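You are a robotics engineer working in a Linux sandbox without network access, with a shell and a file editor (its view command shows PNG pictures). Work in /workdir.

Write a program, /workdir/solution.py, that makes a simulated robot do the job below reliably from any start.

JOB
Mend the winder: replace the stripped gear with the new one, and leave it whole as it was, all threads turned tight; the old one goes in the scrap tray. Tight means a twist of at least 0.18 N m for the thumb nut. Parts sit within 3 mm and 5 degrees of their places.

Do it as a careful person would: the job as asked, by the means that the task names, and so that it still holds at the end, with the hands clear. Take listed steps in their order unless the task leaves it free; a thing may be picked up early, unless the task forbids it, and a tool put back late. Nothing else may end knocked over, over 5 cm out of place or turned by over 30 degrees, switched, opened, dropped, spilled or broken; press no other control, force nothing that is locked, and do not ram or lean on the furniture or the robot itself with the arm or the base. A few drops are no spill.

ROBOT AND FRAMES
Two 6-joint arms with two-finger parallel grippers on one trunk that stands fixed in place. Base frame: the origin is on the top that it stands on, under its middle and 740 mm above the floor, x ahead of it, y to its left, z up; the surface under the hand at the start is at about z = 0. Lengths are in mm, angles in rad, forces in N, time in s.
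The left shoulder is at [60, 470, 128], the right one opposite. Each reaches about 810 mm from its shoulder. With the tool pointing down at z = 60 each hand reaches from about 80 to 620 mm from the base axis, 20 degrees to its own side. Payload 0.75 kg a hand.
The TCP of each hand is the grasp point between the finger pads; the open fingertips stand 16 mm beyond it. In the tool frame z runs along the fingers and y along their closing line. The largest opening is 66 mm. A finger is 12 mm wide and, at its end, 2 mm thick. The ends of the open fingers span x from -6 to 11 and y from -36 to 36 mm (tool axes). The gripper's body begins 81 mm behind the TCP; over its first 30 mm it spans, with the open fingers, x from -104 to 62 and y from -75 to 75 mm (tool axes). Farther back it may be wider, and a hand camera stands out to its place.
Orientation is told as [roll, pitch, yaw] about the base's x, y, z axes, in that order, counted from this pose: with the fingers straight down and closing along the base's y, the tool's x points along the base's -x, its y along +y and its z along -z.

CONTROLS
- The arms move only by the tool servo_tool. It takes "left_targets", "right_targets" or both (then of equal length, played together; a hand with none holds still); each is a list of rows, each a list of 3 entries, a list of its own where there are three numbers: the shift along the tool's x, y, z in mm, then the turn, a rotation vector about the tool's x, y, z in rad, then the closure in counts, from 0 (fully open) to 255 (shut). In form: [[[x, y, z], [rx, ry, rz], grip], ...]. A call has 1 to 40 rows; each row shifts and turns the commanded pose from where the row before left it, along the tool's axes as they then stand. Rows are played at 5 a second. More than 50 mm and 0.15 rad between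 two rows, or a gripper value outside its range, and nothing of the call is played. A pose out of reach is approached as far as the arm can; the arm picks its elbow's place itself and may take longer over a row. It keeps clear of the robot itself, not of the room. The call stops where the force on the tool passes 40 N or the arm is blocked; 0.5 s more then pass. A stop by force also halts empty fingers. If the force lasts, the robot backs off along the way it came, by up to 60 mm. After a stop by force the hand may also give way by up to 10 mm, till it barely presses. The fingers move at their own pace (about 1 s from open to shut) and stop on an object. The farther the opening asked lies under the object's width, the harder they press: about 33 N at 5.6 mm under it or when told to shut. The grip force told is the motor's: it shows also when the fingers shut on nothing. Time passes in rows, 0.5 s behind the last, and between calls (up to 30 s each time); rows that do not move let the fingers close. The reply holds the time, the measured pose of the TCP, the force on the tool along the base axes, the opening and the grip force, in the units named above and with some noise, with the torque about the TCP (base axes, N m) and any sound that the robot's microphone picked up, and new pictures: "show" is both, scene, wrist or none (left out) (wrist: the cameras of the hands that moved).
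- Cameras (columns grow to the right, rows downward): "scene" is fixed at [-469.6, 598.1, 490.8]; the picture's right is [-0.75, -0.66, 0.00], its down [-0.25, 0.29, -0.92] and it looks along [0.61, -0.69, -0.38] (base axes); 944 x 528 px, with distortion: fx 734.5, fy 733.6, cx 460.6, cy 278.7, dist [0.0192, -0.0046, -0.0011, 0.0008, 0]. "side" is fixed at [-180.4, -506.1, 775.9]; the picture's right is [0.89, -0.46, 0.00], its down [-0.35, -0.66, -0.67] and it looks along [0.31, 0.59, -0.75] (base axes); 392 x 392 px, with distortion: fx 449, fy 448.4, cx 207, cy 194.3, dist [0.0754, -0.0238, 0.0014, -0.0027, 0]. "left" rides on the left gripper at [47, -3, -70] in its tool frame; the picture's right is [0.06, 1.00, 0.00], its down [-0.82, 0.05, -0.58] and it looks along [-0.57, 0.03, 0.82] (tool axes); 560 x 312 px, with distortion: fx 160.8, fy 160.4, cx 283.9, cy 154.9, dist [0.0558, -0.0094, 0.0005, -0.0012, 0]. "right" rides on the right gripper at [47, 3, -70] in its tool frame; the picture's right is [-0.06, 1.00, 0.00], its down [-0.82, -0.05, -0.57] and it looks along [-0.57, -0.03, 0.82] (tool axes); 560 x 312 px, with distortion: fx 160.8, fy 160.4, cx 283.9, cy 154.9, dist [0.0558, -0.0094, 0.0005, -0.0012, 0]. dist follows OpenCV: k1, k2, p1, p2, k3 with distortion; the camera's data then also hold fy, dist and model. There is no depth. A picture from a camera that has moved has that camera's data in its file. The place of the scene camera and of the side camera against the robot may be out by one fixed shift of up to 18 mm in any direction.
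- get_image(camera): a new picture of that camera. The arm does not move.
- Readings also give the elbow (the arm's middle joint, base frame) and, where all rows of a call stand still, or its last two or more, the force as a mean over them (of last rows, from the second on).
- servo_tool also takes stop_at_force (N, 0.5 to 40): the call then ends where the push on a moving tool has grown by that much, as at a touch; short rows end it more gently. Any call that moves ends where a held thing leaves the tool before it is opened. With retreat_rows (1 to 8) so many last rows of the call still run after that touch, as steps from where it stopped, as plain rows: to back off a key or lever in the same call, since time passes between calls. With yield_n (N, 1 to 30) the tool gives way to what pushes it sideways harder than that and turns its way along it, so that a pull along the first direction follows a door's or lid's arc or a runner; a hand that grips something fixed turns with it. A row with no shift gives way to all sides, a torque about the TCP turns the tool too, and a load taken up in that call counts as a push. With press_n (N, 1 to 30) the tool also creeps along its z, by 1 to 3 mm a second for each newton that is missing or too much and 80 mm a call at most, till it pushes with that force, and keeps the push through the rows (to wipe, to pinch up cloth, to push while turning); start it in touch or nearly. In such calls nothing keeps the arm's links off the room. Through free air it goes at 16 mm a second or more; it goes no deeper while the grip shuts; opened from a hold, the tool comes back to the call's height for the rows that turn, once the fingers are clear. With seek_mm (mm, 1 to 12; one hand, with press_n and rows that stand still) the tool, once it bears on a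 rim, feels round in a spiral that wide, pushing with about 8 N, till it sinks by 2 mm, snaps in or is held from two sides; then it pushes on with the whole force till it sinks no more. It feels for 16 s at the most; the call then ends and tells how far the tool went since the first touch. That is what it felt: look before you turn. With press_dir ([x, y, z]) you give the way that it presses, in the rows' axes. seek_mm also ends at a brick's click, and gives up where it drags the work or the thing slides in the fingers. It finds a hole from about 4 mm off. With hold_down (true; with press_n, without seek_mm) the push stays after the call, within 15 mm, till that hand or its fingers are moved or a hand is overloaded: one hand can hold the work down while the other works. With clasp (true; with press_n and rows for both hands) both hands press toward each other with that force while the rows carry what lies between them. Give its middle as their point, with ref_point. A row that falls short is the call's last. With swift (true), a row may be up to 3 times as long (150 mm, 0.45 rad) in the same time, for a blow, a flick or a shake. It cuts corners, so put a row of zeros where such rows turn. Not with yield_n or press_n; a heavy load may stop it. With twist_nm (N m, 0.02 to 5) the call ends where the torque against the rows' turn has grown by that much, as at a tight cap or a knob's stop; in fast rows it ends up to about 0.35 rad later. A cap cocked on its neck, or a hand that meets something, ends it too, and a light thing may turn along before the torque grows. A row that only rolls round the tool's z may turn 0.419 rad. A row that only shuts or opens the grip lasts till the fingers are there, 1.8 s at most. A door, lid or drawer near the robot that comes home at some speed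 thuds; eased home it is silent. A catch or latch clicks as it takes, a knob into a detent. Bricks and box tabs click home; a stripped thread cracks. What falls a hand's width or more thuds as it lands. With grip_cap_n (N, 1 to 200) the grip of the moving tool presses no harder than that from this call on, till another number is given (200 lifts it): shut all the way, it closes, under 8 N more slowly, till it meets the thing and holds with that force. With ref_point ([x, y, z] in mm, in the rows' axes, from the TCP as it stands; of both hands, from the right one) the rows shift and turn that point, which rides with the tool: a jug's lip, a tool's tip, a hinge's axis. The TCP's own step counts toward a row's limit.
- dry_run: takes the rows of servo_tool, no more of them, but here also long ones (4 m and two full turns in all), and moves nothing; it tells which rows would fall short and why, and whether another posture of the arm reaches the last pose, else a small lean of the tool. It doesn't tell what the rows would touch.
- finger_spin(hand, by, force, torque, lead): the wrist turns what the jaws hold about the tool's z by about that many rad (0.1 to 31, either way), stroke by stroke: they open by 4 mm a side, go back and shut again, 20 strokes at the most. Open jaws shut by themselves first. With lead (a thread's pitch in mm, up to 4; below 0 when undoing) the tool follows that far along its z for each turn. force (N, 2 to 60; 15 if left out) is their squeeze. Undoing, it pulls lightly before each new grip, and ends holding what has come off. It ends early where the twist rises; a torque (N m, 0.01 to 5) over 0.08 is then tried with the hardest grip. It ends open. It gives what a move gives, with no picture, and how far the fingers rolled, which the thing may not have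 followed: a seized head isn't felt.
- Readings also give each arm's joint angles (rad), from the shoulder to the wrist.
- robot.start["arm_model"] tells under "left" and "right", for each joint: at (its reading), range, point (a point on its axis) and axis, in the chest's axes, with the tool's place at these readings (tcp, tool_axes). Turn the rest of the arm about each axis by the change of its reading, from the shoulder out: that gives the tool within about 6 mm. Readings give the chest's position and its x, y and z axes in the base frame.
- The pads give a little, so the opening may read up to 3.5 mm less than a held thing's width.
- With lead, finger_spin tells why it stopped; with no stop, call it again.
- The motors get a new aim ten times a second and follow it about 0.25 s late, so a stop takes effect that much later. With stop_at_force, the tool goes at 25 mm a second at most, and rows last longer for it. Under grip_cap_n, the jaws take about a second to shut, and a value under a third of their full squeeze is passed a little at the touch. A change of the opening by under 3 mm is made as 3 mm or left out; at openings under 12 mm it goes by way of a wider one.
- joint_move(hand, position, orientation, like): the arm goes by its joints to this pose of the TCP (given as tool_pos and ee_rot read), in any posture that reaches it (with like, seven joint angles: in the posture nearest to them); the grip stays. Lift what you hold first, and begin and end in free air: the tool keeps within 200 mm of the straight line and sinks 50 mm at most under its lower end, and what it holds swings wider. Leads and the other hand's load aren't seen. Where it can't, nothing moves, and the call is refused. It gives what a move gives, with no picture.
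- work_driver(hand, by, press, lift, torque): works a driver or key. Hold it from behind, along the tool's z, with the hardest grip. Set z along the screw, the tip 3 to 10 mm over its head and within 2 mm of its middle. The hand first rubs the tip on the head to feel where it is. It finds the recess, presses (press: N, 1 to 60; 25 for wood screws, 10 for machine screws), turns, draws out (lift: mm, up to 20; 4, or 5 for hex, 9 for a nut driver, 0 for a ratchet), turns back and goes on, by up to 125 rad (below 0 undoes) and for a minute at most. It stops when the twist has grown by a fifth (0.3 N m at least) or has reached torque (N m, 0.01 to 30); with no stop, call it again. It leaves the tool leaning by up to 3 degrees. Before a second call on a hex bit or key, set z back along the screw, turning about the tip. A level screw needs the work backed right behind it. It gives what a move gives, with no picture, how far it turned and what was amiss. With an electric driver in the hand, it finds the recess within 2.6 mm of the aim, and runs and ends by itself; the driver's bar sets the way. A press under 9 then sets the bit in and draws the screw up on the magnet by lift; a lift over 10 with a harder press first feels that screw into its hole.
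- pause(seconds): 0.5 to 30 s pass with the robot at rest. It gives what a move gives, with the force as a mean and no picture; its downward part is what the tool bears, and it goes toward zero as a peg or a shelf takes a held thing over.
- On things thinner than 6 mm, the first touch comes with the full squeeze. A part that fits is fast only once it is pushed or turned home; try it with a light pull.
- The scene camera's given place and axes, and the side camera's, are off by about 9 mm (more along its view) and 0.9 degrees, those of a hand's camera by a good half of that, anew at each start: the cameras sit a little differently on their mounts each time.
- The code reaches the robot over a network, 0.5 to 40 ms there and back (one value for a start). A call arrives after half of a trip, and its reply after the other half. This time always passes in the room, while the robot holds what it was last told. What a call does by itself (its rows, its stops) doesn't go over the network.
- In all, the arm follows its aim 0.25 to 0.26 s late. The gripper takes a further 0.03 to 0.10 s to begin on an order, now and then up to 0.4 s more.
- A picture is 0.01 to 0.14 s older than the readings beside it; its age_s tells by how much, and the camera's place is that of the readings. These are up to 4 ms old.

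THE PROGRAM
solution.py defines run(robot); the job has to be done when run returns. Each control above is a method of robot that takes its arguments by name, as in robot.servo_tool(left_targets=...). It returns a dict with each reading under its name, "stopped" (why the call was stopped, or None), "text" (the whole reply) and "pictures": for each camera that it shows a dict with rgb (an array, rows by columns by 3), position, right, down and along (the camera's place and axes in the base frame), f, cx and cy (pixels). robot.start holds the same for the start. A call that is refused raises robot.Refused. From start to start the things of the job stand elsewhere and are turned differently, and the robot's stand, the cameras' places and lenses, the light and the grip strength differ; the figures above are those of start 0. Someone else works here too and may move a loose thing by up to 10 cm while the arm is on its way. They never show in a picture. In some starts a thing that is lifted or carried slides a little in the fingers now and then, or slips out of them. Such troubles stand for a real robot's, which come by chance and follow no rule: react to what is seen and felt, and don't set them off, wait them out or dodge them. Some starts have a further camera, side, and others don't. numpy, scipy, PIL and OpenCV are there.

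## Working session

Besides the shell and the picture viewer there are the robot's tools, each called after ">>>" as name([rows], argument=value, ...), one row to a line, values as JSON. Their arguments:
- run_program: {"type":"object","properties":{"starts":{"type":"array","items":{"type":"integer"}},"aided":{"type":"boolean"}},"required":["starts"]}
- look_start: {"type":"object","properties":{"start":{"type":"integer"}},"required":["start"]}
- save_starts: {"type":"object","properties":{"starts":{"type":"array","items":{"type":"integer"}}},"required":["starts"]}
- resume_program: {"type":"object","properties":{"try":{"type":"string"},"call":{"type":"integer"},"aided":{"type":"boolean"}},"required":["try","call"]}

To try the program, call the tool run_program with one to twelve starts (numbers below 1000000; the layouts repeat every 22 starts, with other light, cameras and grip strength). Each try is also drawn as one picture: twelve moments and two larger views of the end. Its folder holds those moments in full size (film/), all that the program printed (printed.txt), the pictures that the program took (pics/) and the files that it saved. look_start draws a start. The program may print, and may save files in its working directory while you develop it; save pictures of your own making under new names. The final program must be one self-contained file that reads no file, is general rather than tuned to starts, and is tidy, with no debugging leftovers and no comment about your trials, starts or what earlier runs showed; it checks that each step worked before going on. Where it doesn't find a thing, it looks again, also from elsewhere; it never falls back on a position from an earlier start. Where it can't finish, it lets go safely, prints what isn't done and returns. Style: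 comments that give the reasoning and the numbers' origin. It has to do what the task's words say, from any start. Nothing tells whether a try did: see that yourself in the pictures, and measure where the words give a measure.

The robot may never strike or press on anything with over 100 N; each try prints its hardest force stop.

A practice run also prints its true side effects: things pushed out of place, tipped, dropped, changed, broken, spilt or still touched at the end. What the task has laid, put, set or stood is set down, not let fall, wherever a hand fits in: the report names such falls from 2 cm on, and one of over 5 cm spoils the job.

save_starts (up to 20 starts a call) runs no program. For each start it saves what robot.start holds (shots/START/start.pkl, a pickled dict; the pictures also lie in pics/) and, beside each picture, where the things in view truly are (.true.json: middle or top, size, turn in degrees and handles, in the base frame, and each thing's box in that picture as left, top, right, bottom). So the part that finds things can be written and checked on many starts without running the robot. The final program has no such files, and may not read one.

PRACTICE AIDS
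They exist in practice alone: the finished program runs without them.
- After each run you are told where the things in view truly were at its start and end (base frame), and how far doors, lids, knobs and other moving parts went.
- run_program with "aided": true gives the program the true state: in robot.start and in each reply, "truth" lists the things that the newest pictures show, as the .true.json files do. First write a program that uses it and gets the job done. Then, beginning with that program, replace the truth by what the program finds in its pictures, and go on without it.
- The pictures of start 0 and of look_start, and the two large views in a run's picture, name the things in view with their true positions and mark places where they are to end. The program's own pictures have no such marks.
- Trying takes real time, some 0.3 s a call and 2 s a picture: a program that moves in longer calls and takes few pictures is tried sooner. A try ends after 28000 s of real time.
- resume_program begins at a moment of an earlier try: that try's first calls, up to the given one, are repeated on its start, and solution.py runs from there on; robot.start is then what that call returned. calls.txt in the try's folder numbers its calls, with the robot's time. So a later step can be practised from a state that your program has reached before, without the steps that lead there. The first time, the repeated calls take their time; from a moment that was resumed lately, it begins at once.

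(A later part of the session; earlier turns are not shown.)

```bash
cd /workdir && ls -la . src tools && wc -l src/*.py && cat src/a_math.py src/b_shapes.py
```

```text
.:
total 76
drwxr-xr-x  9 agent agent  4096 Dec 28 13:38 .
drwxr-xr-x 22 root  root   4096 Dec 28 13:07 ..
drwxr-xr-x  2 agent agent  4096 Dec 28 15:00 __pycache__
drwxr-xr-x  2 agent agent  4096 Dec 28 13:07 pics
drwxr-xr-x 28 agent agent  4096 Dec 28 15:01 runs
drwxr-xr-x 42 agent agent  4096 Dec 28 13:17 shots
-rw-r--r--  1 agent agent 34789 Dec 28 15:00 solution.py
drwxr-xr-x  2 agent agent  4096 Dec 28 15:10 src
drwxr-xr-x  3 agent agent  4096 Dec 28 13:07 start0
drwxr-xr-x  2 agent agent  4096 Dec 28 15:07 tools

src:
total 76
drwxr-xr-x 2 agent agent  4096 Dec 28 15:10 .
drwxr-xr-x 9 agent agent  4096 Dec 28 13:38 ..
-rw-r--r-- 1 agent agent  2198 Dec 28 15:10 a_math.py
-rw-r--r-- 1 agent agent  7644 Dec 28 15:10 b_shapes.py
-rw-r--r-- 1 agent agent  8068 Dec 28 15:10 c_parts.py
-rw-r--r-- 1 agent agent  7531 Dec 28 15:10 d_vision.py
-rw-r--r-- 1 agent agent 14757 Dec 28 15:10 e_arm.py
-rw-r--r-- 1 agent agent  7475 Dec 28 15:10 f_look.py
-rw-r--r-- 1 agent agent  7014 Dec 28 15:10 g_scene.py
-rw-r--r-- 1 agent agent  6728 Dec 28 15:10 h_plan.py

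tools:
total 176
drwxr-xr-x 2 agent agent  4096 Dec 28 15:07 .
drwxr-xr-x 9 agent agent  4096 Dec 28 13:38 ..
-rw-r--r-- 1 agent agent   639 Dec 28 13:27 an1.py
-rw-r--r-- 1 agent agent   796 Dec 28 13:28 an2.py
-rw-r--r-- 1 agent agent   958 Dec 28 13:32 an3.py
-rwxr-xr-x 1 agent agent   215 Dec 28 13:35 build.sh
-rw-r--r-- 1 agent agent  3068 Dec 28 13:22 bundle.py
-rw-r--r-- 1 agent agent   787 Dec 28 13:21 cal1.py
-rw-r--r-- 1 agent agent  1532 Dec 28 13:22 cal2.py
-rw-r--r-- 1 agent agent  1442 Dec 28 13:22 cal3.py
-rw-r--r-- 1 agent agent  2688 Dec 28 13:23 cal4.py
-rw-r--r-- 1 agent agent  3074 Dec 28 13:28 cal5.py
-rw-r--r-- 1 agent agent  1341 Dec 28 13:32 cal6.py
-rw-r--r-- 1 agent agent  1615 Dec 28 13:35 cal7.py
-rw-r--r-- 1 agent agent  1934 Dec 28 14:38 dev.py
-rw-r--r-- 1 agent agent  3572 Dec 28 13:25 exp_head.py
-rw-r--r-- 1 agent agent  2139 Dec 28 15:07 f1.py
-rw-r--r-- 1 agent agent   641 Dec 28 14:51 g1.py
-rw-r--r-- 1 agent agent  4805 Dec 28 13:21 geo.py
-rw-r--r-- 1 agent agent   943 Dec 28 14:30 k1.py
-rw-r--r-- 1 agent agent   722 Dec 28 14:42 k2.py
-rw-r--r-- 1 agent agent   786 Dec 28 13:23 kin.py
-rw-r--r-- 1 agent agent  1536 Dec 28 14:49 lay.py
-rw-r--r-- 1 agent agent   267 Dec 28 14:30 lib.py
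-rw-r--r-- 1 agent agent  2294 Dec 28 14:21 m1.py
-rw-r--r-- 1 agent agent  1135 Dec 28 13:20 mont.py
-rw-r--r-- 1 agent agent   787 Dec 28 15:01 r1.py
-rw-r--r-- 1 agent agent   384 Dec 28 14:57 s1.py
-rw-r--r-- 1 agent agent 34789 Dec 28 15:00 sol.py
-rw-r--r-- 1 agent agent   341 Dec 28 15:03 v1.py
-rw-r--r-- 1 agent agent   237 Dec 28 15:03 v2.py
-rw-r--r-- 1 agent agent  1048 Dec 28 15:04 v3.py
-rw-r--r-- 1 agent agent  4478 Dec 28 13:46 x_head.py
-rw-r--r-- 1 agent agent   621 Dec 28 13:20 zoom.py
   99 src/a_math.py
  184 src/b_shapes.py
  171 src/c_parts.py
  144 src/d_vision.py
  297 src/e_arm.py
  136 src/f_look.py
  132 src/g_scene.py
  130 src/h_plan.py
 1293 total
import itertools

import cv2
import numpy as np
from scipy.spatial.transform import Rotation

# ---------------------------------------------------------------- poses

DOWN = np.diag([-1.0, 1.0, -1.0])  # tool axes with the fingers straight down at yaw 0


def rotation(vector):
    return cv2.Rodrigues(np.array(vector, float))[0]


def rotvec(matrix):
    return Rotation.from_matrix(matrix).as_rotvec()


def pose(position=(0, 0, 0), axes=None):
    m = np.eye(4)
    m[:3, 3] = position
    if axes is not None:
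        m[:3, :3] = axes
    return m


def inverse(m):
    return pose(-m[:3, :3].T @ m[:3, 3], m[:3, :3].T)


def apply(m, points):
    return np.asarray(points, float) @ m[:3, :3].T + m[:3, 3]


def twist(x):
    """The pose for a shift x[:3] and a turn x[3:]."""
    return pose(x[:3], rotation(x[3:]))


def untwist(m):
    return np.r_[m[:3, 3], rotvec(m[:3, :3])]


def upright(x, y, z, yaw=0.0):
    return pose((x, y, z), rotation((0, 0, yaw)))


def hand_at(x, y, z, yaw=0.0):
    return upright(x, y, z, yaw) @ pose(axes=DOWN)


def raised(m, dz):
    return pose((0, 0, dz)) @ m


def yaw_of(m):
    """Heading of a pose's y axis, which is the closing line of a hand."""
    return np.arctan2(-m[0, 1], m[1, 1])


def tilt_of(m):
    return np.arccos(np.clip(m[2, 2], -1, 1))


def wrap(angle, period=2 * np.pi):
    return (angle + period / 2) % period - period / 2


def spread(*deviations):
    """A covariance from standard deviations."""
    return np.diag(np.hstack(deviations).astype(float) ** 2)


def carried(covariance, m):
    """From a pose's covariance in its own axes, that of pose @ m."""
    r = m[:3, :3].T
    change = np.block([[r, r @ np.cross(np.eye(3), m[:3, 3]).T], [np.zeros((3, 3)), r]])
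    return change @ covariance @ change.T


def unit(v):
    return v / (np.linalg.norm(v, axis=-1, keepdims=True) + 1e-12)


def ramp(value, low, high):
    return np.clip((value - low) / (high - low), 0, 1)


def apart(a, b):
    """Distance between two poses as seen from above."""
    return np.hypot(*(a[:2, 3] - b[:2, 3]))


def backed(hand, distance):
    """A hand's pose drawn back along its fingers."""
    return hand @ pose((0, 0, -distance))


# ---------------------------------------------------------------- solids
# A solid tells which of its edges can be seen from an eye point (as points,
# tangents and the number of faces seen there), which lines of sight it blocks,
# and how far points are from it. Its cloud is a set of points on its surface.

SPACING = 14  # of a cloud; close enough that no rod fits through with the clearance kept


def _ray_ends(eye, points):
    """Lines of sight, and the share of each that ends just short of its point."""
    d = points - eye
    d = np.where(np.abs(d) < 1e-9, 1e-9, d)
    return d, 1 - 0.8 / np.linalg.norm(d, axis=1)


def _outside(excess):
    """Signed distance, from how far a point lies beyond each pair of faces."""
    return np.linalg.norm(np.maximum(excess, 0), axis=-1) + np.minimum(excess.max(-1), 0)


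def _spaced(low, high):
    return np.linspace(low, high, int((high - low) / SPACING) + 2)


class Hull:
    """The convex solid normals . p <= offsets. It only ever blocks the view."""

    colour = None

    def __init__(self, normals, offsets):
        scale = np.linalg.norm(normals, axis=1)
        self.normals = np.array(normals) / scale[:, None]
        self.offsets = np.array(offsets) / scale

    def edges(self, eye):
        return []

    def blocks(self, eye, points, margin):
        d, end = _ray_ends(eye, points)
        slope = d @ self.normals.T
        slope = np.where(np.abs(slope) < 1e-9, 1e-9, slope)
        t = (self.offsets + margin - self.normals @ eye) / slope
        enter = np.where(slope < 0, t, 0).max(1)
        return enter < np.minimum(np.where(slope > 0, t, 1).min(1), end)


class Box(Hull):
    def __init__(self, x, y, z, colour=None):
        self.lo, self.hi = np.array([x, y, z], float).T
        self.colour, self.top = colour, self.hi[2]
        super().__init__(np.vstack([np.eye(3), -np.eye(3)]), np.r_[self.hi, -self.lo])

    def edges(self, eye):
        found = []
        for a in range(3):
            b, c = (a + 1) % 3, (a + 2) % 3
            n = int(np.clip((self.hi[a] - self.lo[a]) / 4, 1, 40))
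            for sb, sc in ((0, 0), (0, 1), (1, 0), (1, 1)):
                p = np.zeros((n, 3))
                p[:, a] = np.linspace(self.lo[a], self.hi[a], n + 2)[1:-1]
                p[:, b], p[:, c] = (self.lo, self.hi)[sb][b], (self.lo, self.hi)[sc][c]
                faces = sum((eye[k] - p[0, k]) * (2 * s - 1) > 0 for k, s in ((b, sb), (c, sc)))
                if faces:
                    found.append((p, np.tile(np.eye(3)[a], (n, 1)), np.full(n, faces)))
        return found

    def moved(self, shift):
        return Box(*np.c_[self.lo + shift, self.hi + shift], self.colour)

    def distance(self, points):
        return _outside(np.maximum(self.lo - points, points - self.hi))

    def cloud(self):
        grid = np.stack(np.meshgrid(*map(_spaced, self.lo, self.hi)), -1).reshape(-1, 3)
        return grid[self.distance(grid) > -0.01]


class Round:
    """A cylinder or cone along z, of radius r[0] at z[0] and r[1] at z[1]."""

    def __init__(self, r, z, colour=None, at=(0, 0), rims=(True, True), sides=True):
        self.r, self.z = np.broadcast_to(np.array(r, float), 2), np.array(z, float)
        self.centre = np.array([at[0], at[1], 0.0])
        self.colour, self.top, self.rims, self.sides = colour, z[1], rims, sides
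        self.flare = (self.r[1] - self.r[0]) / (self.z[1] - self.z[0])

    def edges(self, eye):
        found = []
        for r, z, sign, drawn in zip(self.r, self.z, (-1, 1), self.rims):
            if drawn:
                out, along = ring(int(np.clip(3 * r, 14, 48)))
                p = self.centre + r * out + [0, 0, z]
                faces = (((eye - p) * (out - [0, 0, self.flare])).sum(1) > 0) + int((eye[2] - z) * sign > 0)
                found.append((p[faces > 0], along[faces > 0], faces[faces > 0]))
        e = eye - self.centre
        cos = (self.r[0] + self.flare * (e[2] - self.z[0])) / (np.hypot(e[0], e[1]) + 1e-9)
        n = int(np.clip((self.z[1] - self.z[0]) / 3, 0, 14))
        if self.sides and abs(cos) < 0.9 and n:
            for sign in (-1, 1):
                a = np.arctan2(e[1], e[0]) + sign * np.arccos(cos)
                ends = self.centre + np.c_[self.r * np.cos(a), self.r * np.sin(a), self.z]
                p = np.linspace(ends[0], ends[1], n + 2)[1:-1]
                found.append((p, np.tile(unit(ends[1] - ends[0]), (n, 1)), np.ones(n)))
        return found

    def blocks(self, eye, points, margin):
        d, end = _ray_ends(eye, points)
        t = (self.z[:, None] + [[-margin], [margin]] - eye[2]) / d[:, 2]
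        t0, t1 = np.maximum(t.min(0), 0), np.minimum(t.max(0), end)
        e = (eye - self.centre)[:2]
        r0, dr = self.r[0] + margin + self.flare * (eye[2] - self.z[0]), self.flare * d[:, 2]
        a, b, c = (d[:, :2] ** 2).sum(1) - dr ** 2, d[:, :2] @ e - r0 * dr, e @ e - r0 ** 2
        t = np.array([t0, t1, np.clip(-b / np.where(np.abs(a) < 1e-9, 1e-9, a), t0, t1)])
        return (t0 < t1) & ((a * t * t + 2 * b * t + c).min(0) < 0)

    def moved(self, shift):
        return Round(self.r, self.z + shift[2], self.colour, self.centre[:2] + shift[:2])

    def distance(self, points):
        p = points - self.centre
        radial = np.hypot(p[..., 0], p[..., 1]) - np.interp(p[..., 2], self.z, self.r)
        return _outside(np.stack([radial, np.abs(p[..., 2] - self.z.mean()) - np.diff(self.z) / 2], -1))

    def cloud(self):
        return np.vstack([self.centre + np.interp(z, self.z, self.r) * ring(12)[0] + [0, 0, z]
                          for z in _spaced(*self.z)])


class Teeth(Round):
    """The disc of a gear with 20 teeth of module 2.5, and a gap on its x axis."""

    PITCH = 2 * np.pi / 20

    def __init__(self, z, colour):
        super().__init__(24.5, z, colour)  # about half of the ring of teeth is filled

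    def edges(self, eye):
        z = self.z[int(eye[2] > self.z.mean())]
        out, along = ring(40)
        points, tangents = [22 * out[::2]], [along[::2]]
        for side in (-1, 1):
            for r, half_width, taper in ((23.8, 2.15, 0.15), (26, 1.5, 0.4)):
                points.append(r * out[1::2] + side * half_width * along[1::2])
                tangents.append(unit(out[1::2] - side * taper * along[1::2]))
        return [(np.vstack(points) + [0, 0, z], np.vstack(tangents), np.ones(100))]


class Mouth(Round):
    """The rim of a hole in a face that looks up."""

    def __init__(self, r, z, at=(0, 0)):
        super().__init__(r, (z - 0.1, z), at=at, rims=(False, True), sides=False)

    def edges(self, eye):
        return [(p, t, np.ones(len(p))) for p, t, _ in super().edges(eye) if eye[2] > self.z[1]]


def ring(n):
    """Outward and tangent directions at n points round the z axis."""
    a = np.arange(n) * 2 * np.pi / n
    return np.c_[np.cos(a), np.sin(a), 0 * a], np.c_[-np.sin(a), np.cos(a), 0 * a]


def hidden(camera, points, bodies, margin):
    """Which points lie behind one of the bodies, each given as (solids, pose)."""
    mask = np.zeros(len(points), bool)
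    for solids, where in bodies:
        back = inverse(where)
        eye, local = apply(back, camera[:3, 3]), apply(back, points)
        for solid in solids:
            mask |= solid.blocks(eye, local, margin)
    return mask


def clearance(points, bodies):
    """The distance from each point to the nearest of the bodies."""
    nearest = np.full(points.shape[:-1], np.inf)
    for solids, where in bodies:
        local = apply(inverse(where), points)
        for solid in solids:
            nearest = np.minimum(nearest, solid.distance(local))
    return nearest
```

```bash
cd /workdir && cat src/c_parts.py src/d_vision.py
```

```text
# ---------------------------------------------------------------- the things
# Sizes are in mm, measured in the hand camera's pictures. The world frame stands
# on the table under the winder's stud, with y towards the crank.

DRIVE_AT, SPINDLE_AT, GUIDE_AT = (0, 60), (0, -45), (28.5, -108)
PLATE_TOP, STUD_TOP, DRIVE_TOP, SPINDLE_TOP = 16, 68, 76, 70
TRAY_FLOOR = 4
THREAD_PITCH = 1.25


class Thing:
    """Something on the table. `pose` is None while its place is not known.

    `solids` is what the camera sees, `bulk` what the hand must keep away from.
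    The first solid has the colour by which the thing is looked for. `rests` are
    the ways it can lie on a level floor, and it looks alike after a turn by `period`.
    """

    def __init__(self, name, solids, bulk=None, period=2 * np.pi):
        self.name, self.solids, self.period = name, solids, period
        self.bulk = bulk or [solid for solid in solids if solid.colour]
        self.colour = solids[0].colour
        self.cloud = np.vstack([solid.cloud() for solid in solids if solid.colour])
        self.middle = np.vstack([solid.cloud() for solid in solids if solid.colour == self.colour]).mean(0)
        self.radius = np.linalg.norm(self.cloud - self.middle, axis=1).max()
        self.rests = [np.eye(4)]
        self.pose = self.last_seen = None
        self.landmark = False  # whether it is known well enough to tell where a camera is

    def lying(self, turn):
        """Its pose on the floor when turned by this rotation vector."""
        axes = rotation(turn)
        return pose((0, 0, -(self.cloud @ axes.T)[:, 2].min()), axes)


class Part(Thing):
    """A part of the winder. Its frame lies at its foot, on the axis by which it is fitted.

    Its foot is free of the shafts above the height `free`, and its bore meets them at
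    `entry`. It is gripped where it is `width` thick, the fingertips `tips` above its foot.
    """

    def __init__(self, name, solids, home, free, width, tips, period=2 * np.pi):
        super().__init__(name, solids, period=period)
        self.home, self.width, self.tips = home, width, tips
        self.free = self.entry = free
        self.opening = width + 16
        self.grip_yaws = np.radians(np.arange(-180, 180, 15))

    def grips(self):
        """Poses of the hand in the part's frame. The middle of the pads is 2 mm off the TCP."""
        return [hand_at(0, 0, self.tips + 16, yaw) @ pose((-2, 0, 0)) for yaw in self.grip_yaws]

    def on_shaft(self, where):
        return apart(where, self.home) < 4 and where[2, 3] < self.entry + 2 and tilt_of(where) < 0.2


def make_frame():
    """The winder without its loose parts: plate, shafts, stud and yarn guide."""
    plate = Box((-57.5, 57.5), (-124.5, 124.5), (0, 14.5), "wood")  # its outline lies under a chamfer
    axles = [Round(6.85, (27, DRIVE_TOP), at=DRIVE_AT, rims=(False, True)),
             Round(6.85, (27, SPINDLE_TOP), at=SPINDLE_AT, rims=(False, True)),
             Round(4, (27, 57), rims=(False, False)), Round(3, (57, STUD_TOP), rims=(False, True))]
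    gears = [Round(36, (PLATE_TOP, 27), at=DRIVE_AT), Round(21, (PLATE_TOP, 27), at=SPINDLE_AT)]
    guide = Round(8, (PLATE_TOP, 142), at=GUIDE_AT)  # as thick as the eye on its top
    board = Box((-57.5, 57.5), (-124.5, 124.5), (0, PLATE_TOP))
    return Thing("winder", [plate] + axles, [board, guide] + axles + gears)


def make_cone():
    solids = [Round((18, 15), (15.3, 78.2), "white", rims=(True, False)), Round((15, 13), (78.2, 81), "white"),
              Round(27.1, (13, 15.3), "white"), Round(13.3, (0, 13), "white")]
    cone = Part("yarn cone", solids, upright(*SPINDLE_AT, 58), SPINDLE_TOP, 31.5, 54, period=0)
    cone.opening = 52
    return cone


def make_crank():
    solids = [Round(11.9, (0, 19.3), "black"), Box((-7, 7), (0, 51), (11, 16.2), "black"),
              Round(9.2, (16.2, 47), "wood", at=(0, 43))]
    crank = Part("crank", solids, upright(*DRIVE_AT, 64), DRIVE_TOP, 23.8, 4.5)
    crank.grip_yaws = np.radians([-105, -90, -75, 75, 90, 105])  # across its arm
    crank.rests = [crank.lying((-0.28, 0, 0))]  # it cannot stand on its hub, but leans on its arm
    return crank


def make_nut():
    solids = [Round(13.2, (0, 11.8), "yellow"), Mouth(3.4, 11.8)]
    nut = Part("thumb nut", solids, upright(0, 0, 58.4), STUD_TOP, 26.4, 3.5, period=0)
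    nut.opening = 40
    return nut


def make_cover():
    solids = [Box((-43.95, 43.95), (-74, 104), (0, 27.2), "teal"), Round(13.3, (27.2, 42.1), "teal"),
              Mouth(4.2, 42.1), Mouth(8.3, 27.2, DRIVE_AT), Mouth(8.3, 27.2, SPINDLE_AT)]
    cover = Part("cover", solids, upright(0, 0, 16.3), DRIVE_TOP, 26.6, 30.5)
    cover.entry = DRIVE_TOP - 23  # it is hollow up to its lid
    return cover


def make_gear(name, colour):
    solids = [Teeth((0, 9), colour), Round(11, (9, 21.5), colour), Mouth(4.2, 21.5)]
    return Part(name, solids, upright(0, 0, 18), STUD_TOP, 22, 12.5, period=Teeth.PITCH)


def make_tray():
    walls = [Box((s * 48.5 - 1.5, s * 48.5 + 1.5), (-60, 60), (0, 22)) for s in (-1, 1)]
    walls += [Box((-50, 50), (s * 58.5 - 1.5, s * 58.5 + 1.5), (0, 22)) for s in (-1, 1)]
    floor = Box((-50, 50), (-60, 60), (0, TRAY_FLOOR))
    return Thing("scrap tray", [Box((-49, 49), (-59, 59), (0, 22), "red")], walls + [floor], np.pi)


def make_leaflet():
    """An A3 sheet on a stand, known by its picture of the winder. Its x runs up the sheet."""
    solids = [Box((24, 76), (-145, -40), (0.1, 0.2), "teal"), Box((16, 85), (-175, -27), (0, 0.1), "wood"),
              Box((0, 297), (-210, 210), (-2, 0))]
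    leaflet = Thing("leaflet", solids, [Box((0, 297), (-210, 210), (-110, 0))])
    leaflet.rests = [pose(axes=rotation((0, -np.radians(62), 0)))]
    return leaflet


def robot_bodies(base):
    """The trunk with its leaning pole, and the feet of the arms; `base` is the base frame's pose."""
    feet = [Round(55, (0, 50)), Round(45, (50, 120))]
    for y in (-470, 470):
        feet += [Round(105, (0, 20), at=(60, y)), Round(65, (20, 180), at=(60, y))]
    pole = pose((0, 0, 100), rotation((0, -0.38, 0)))
    return [(feet, base), ([Round(25, (0, 500))], base @ pole)]


def finger_solids(width):
    """The fingers and their knuckles in the tool frame, at this opening."""
    solids = []
    for s in (-1, 1):
        inner, far = ([0, -s, -0.1], -width / 2 - 1.6), ([-1, 0, 0.363], 6.7)
        finger = [inner, far, ([0, s, 0.44], width / 2 + 8.9), ([1, 0, 0.197], 12.2), ([0, 0, 1], 16)]
        knuckle = [inner, far, ([1, 0, 0], 16), ([0, 0, 1], -18)]
        solids += [Hull(*zip(*finger)), Hull(*zip(*knuckle))]
    return solids


def finger_edges(width):
    """The fingers' edges as the hand camera sees them: points and tangents in the tool frame."""
    points, tangents = [], []
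    for s in (-1, 1):
        half = s * width / 2
        for tip, way, lengths in (((9, half + 1.87 * s, 16), (0.197, 0.44 * s, -1), np.linspace(2, 34, 12)),
                                  ((-0.9, half, 16), (-0.363, 0.1 * s, -1), np.linspace(2, 50, 14)),
                                  ((0, half, 16), (1, 0, 0), np.linspace(1, 6, 3))):
            points.append(tip + np.outer(lengths, way))
            tangents.append(np.tile(way, (len(lengths), 1)))
    return np.vstack(points), np.vstack(tangents)


def finger_cloud(width):
    """Points on the fingers in the tool frame. They widen from the tip as in finger_edges."""
    points = []
    for up in (0, 6, 14, 24, 36, 50, 65, 81):
        inner, outer = width / 2 + 0.1 * up, width / 2 + min(2 + 0.44 * up, 33)
        for x in np.linspace(min(-6, -0.9 - 0.363 * up), 9 + 0.197 * up, 2 + up // 20):
            points += [(x, s * y, 16 - up) for s in (-1, 1) for y in (inner, outer)]
    return np.array(points)


# The gripper's body as the robot's description gives it, and the camera that stands out from it.
HAND_CLOUD = np.vstack([Box((-104, 62), (-75, 75), (-111, -81)).cloud(),
                        Box((35, 68), (-22, 22), (-81, -60)).cloud(),
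                        Round(50, (-200, -125)).cloud()])


# ---------------------------------------------------------------- pictures


class Shot:
    """One picture with its lens. `camera` is the camera's pose in the world."""

    def __init__(self, picture):
        self.image = picture["rgb"].astype(np.float32)
        self.size = np.array(self.image.shape[1::-1])
        self.focal = np.array([picture["f"], picture.get("fy", picture["f"])], float)
        self.centre = np.array([picture["cx"], picture["cy"]], float)
        self.dist = np.array(picture.get("dist", np.zeros(5)), float)
        axes = np.stack([picture["right"], picture["down"], picture["along"]], 1)
        self.told = pose(picture["position"], Rotation.from_matrix(axes).as_matrix())
        self.camera = self.told

    def project(self, points):
        """Pixels of points in the camera's frame; far outside for those out of view."""
        z = points[..., 2]
        x, y = points[..., 0] / np.maximum(z, 1e-3), points[..., 1] / np.maximum(z, 1e-3)
        r = np.minimum(x * x + y * y, 5.0)
        k1, k2, p1, p2, k3 = self.dist
        g = 1 + r * (k1 + r * (k2 + r * k3))
        bent = np.stack([x * g + 2 * p1 * x * y + p2 * (r + 2 * x * x),
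                         y * g + p1 * (r + 2 * y * y) + 2 * p2 * x * y], -1)
        return np.where((z > 5)[..., None], np.clip(bent * self.focal + self.centre, -1e4, 1e4), -1e4)

    def pixels(self, points):
        return self.project(apply(inverse(self.camera), points))

    def rays(self):
        """The direction in the world of each pixel's line of sight."""
        uv = np.stack(np.meshgrid(*map(np.arange, self.size)), -1).astype(float)
        flat = cv2.undistortPoints(((uv - self.centre) / self.focal).reshape(-1, 1, 2), np.eye(3), self.dist)
        return unit(np.dstack([flat.reshape(uv.shape), np.ones(uv.shape[:2])])) @ self.camera[:3, :3].T

    def on_plane(self, rays, height):
        """Where lines of sight come down to this height."""
        eye = self.camera[:3, 3]
        return eye + rays * ((height - eye[2]) / np.minimum(rays[..., 2:], -1e-3))

    def inside(self, uv, border=3):
        return ((uv > border) & (uv < self.size - 1 - border)).all(-1)

    def shows(self, points, blockers):
        return self.inside(self.pixels(points)) & ~hidden(self.camera, points, blockers, 0)

    def sample(self, uv, layer=None):
        layer = self.image if layer is None else layer
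        uv = np.asarray(uv, np.float32)
        flat = uv.reshape(-1, 2)
        flat = np.vstack([flat, np.zeros((-len(flat) % 512 + 512, 2), np.float32)]).reshape(-1, 512, 2)
        values = cv2.remap(layer, flat, None, cv2.INTER_LINEAR, borderMode=cv2.BORDER_REPLICATE)
        return values.reshape((-1,) + layer.shape[2:])[:uv.size // 2].reshape(uv.shape[:-1] + layer.shape[2:])

    def normals(self, seen_from, points, tangents):
        """Pixels of edge points and the directions across the edges there."""
        uv = self.project(apply(seen_from, points))
        along = unit(self.project(apply(seen_from, points + 0.1 * tangents)) - uv)
        return uv, np.c_[-along[:, 1], along[:, 0]]

    def find_edges(self, uv, across, reach):
        """Offset and strength of the best colour step within `reach` pixels of each point."""
        s = np.arange(-reach - 1, reach + 1.01, 0.25)
        line = uv[:, None] + s[None, :, None] * across[:, None]
        along = np.c_[-across[:, 1], across[:, 0]][:, None]
        profile = sum(self.sample(line + k * along) for k in (-0.8, 0, 0.8)) / 3
        step = np.linalg.norm(profile[:, 5:] - profile[:, :-5], axis=2)
        s = (s[5:] + s[:-5]) / 2
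        peak = (step[:, 1:-1] >= step[:, :-2]) & (step[:, 1:-1] > step[:, 2:])
        merit = np.sqrt(step[:, 1:-1]) * peak * np.exp(-0.5 * (s[1:-1] / reach) ** 2)
        i, k = merit.argmax(1) + 1, np.arange(len(uv))
        a, b, c = step[k, i - 1], step[k, i], step[k, i + 1]
        offset = s[i] + 0.25 * np.clip(0.5 * (a - c) / np.minimum(a - 2 * b + c, -1e-6), -1, 1)
        return offset, b * (merit.max(1) > 0)


def outline(shot, bodies, blockers):
    """The edges of the bodies that show in the shot: world points, tangents, weights."""
    points, tangents, faces = [np.zeros((0, 3))], [np.zeros((0, 3))], [[]]
    for solids, where in bodies:
        eye = apply(inverse(where), shot.camera[:3, 3])
        for solid in solids:
            for p, t, f in solid.edges(eye):
                points.append(apply(where, p))
                tangents.append(t @ where[:3, :3].T)
                faces.append(f)
    points, tangents, faces = np.vstack(points), np.vstack(tangents), np.concatenate(faces)
    keep = shot.inside(shot.pixels(points))
    keep[keep] = ~(hidden(shot.camera, points[keep], bodies, -0.1)
                   | hidden(shot.camera, points[keep], blockers, 1.5))
    # A crease between two faces of one colour is fainter than a silhouette.
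    return points[keep], tangents[keep], np.where(faces[keep] == 1, 1.0, 0.3)


class Fit:
    """A pose found in a picture, its covariance, and the share of the outline that matched."""

    def __init__(self, where, covariance, match, count):
        self.pose, self.covariance, self.match, self.count = where, covariance, match, count


def align(shot, edges_at, start, prior, covariance, reaches):
    """Move a pose until its outline lies on the picture's edges.

    edges_at(pose) gives the outline in the world. The pose is held near `prior`
    by `covariance`, which is told in the pose's own axes.
    """
    where, stiffness = start, np.linalg.inv(covariance)
    information, to_camera = stiffness, inverse(shot.camera)
    match, count = 0.0, 0
    for reach in reaches:
        points, tangents, weights = edges_at(where)
        if len(points) < 6:
            return Fit(prior, covariance, 0.0, 0)
        uv, across = shot.normals(to_camera, points, tangents)
        offset, strength = shot.find_edges(uv, across, reach)
        goal, local = uv + offset[:, None] * across, apply(inverse(where), points)
        trust = weights * np.clip((strength - 4) / 20, 0, 1)  # grain makes steps of about 4 grey levels
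        for _ in range(3):
            def miss(m):
                return ((shot.project(apply(to_camera @ m, local)) - goal) * across).sum(1)
            r = miss(where)
            slope = np.stack([(miss(where @ twist(d)) - r) / d.sum()
                              for d in np.diag([1e-2] * 3 + [1e-4] * 3)], 1)
            # Neighbouring points err alike, so each counts as good to only 0.6 pixel.
            w = trust / (1 + (r / (0.4 * reach)) ** 2) ** 2 / 0.6 ** 2
            information = stiffness + slope.T @ (slope * w[:, None])
            pull = slope.T @ (w * r) + stiffness @ untwist(inverse(prior) @ where)
            where = where @ twist(-np.linalg.solve(information, pull))
        count = len(points)
        match = (weights * (strength > 6) * (np.abs(miss(where)) < 0.8)).sum() / weights.sum()
    return Fit(where, np.linalg.inv(information), match, count)


def align_thing(shot, thing, start, covariance, blockers, reaches=(4, 2.5, 1.5, 1.5)):
    """Align a thing's outline. Teeth look alike, so a gear is tried at three turns."""
    turns = (0, -thing.period / 3, thing.period / 3) if thing.period == Teeth.PITCH else (0,)
    fits = [align(shot, lambda where: outline(shot, [(thing.solids, where)], blockers),
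                  start @ upright(0, 0, 0, turn), start @ upright(0, 0, 0, turn), covariance, reaches)
            for turn in turns]
    return max(fits, key=lambda fit: fit.match)
```

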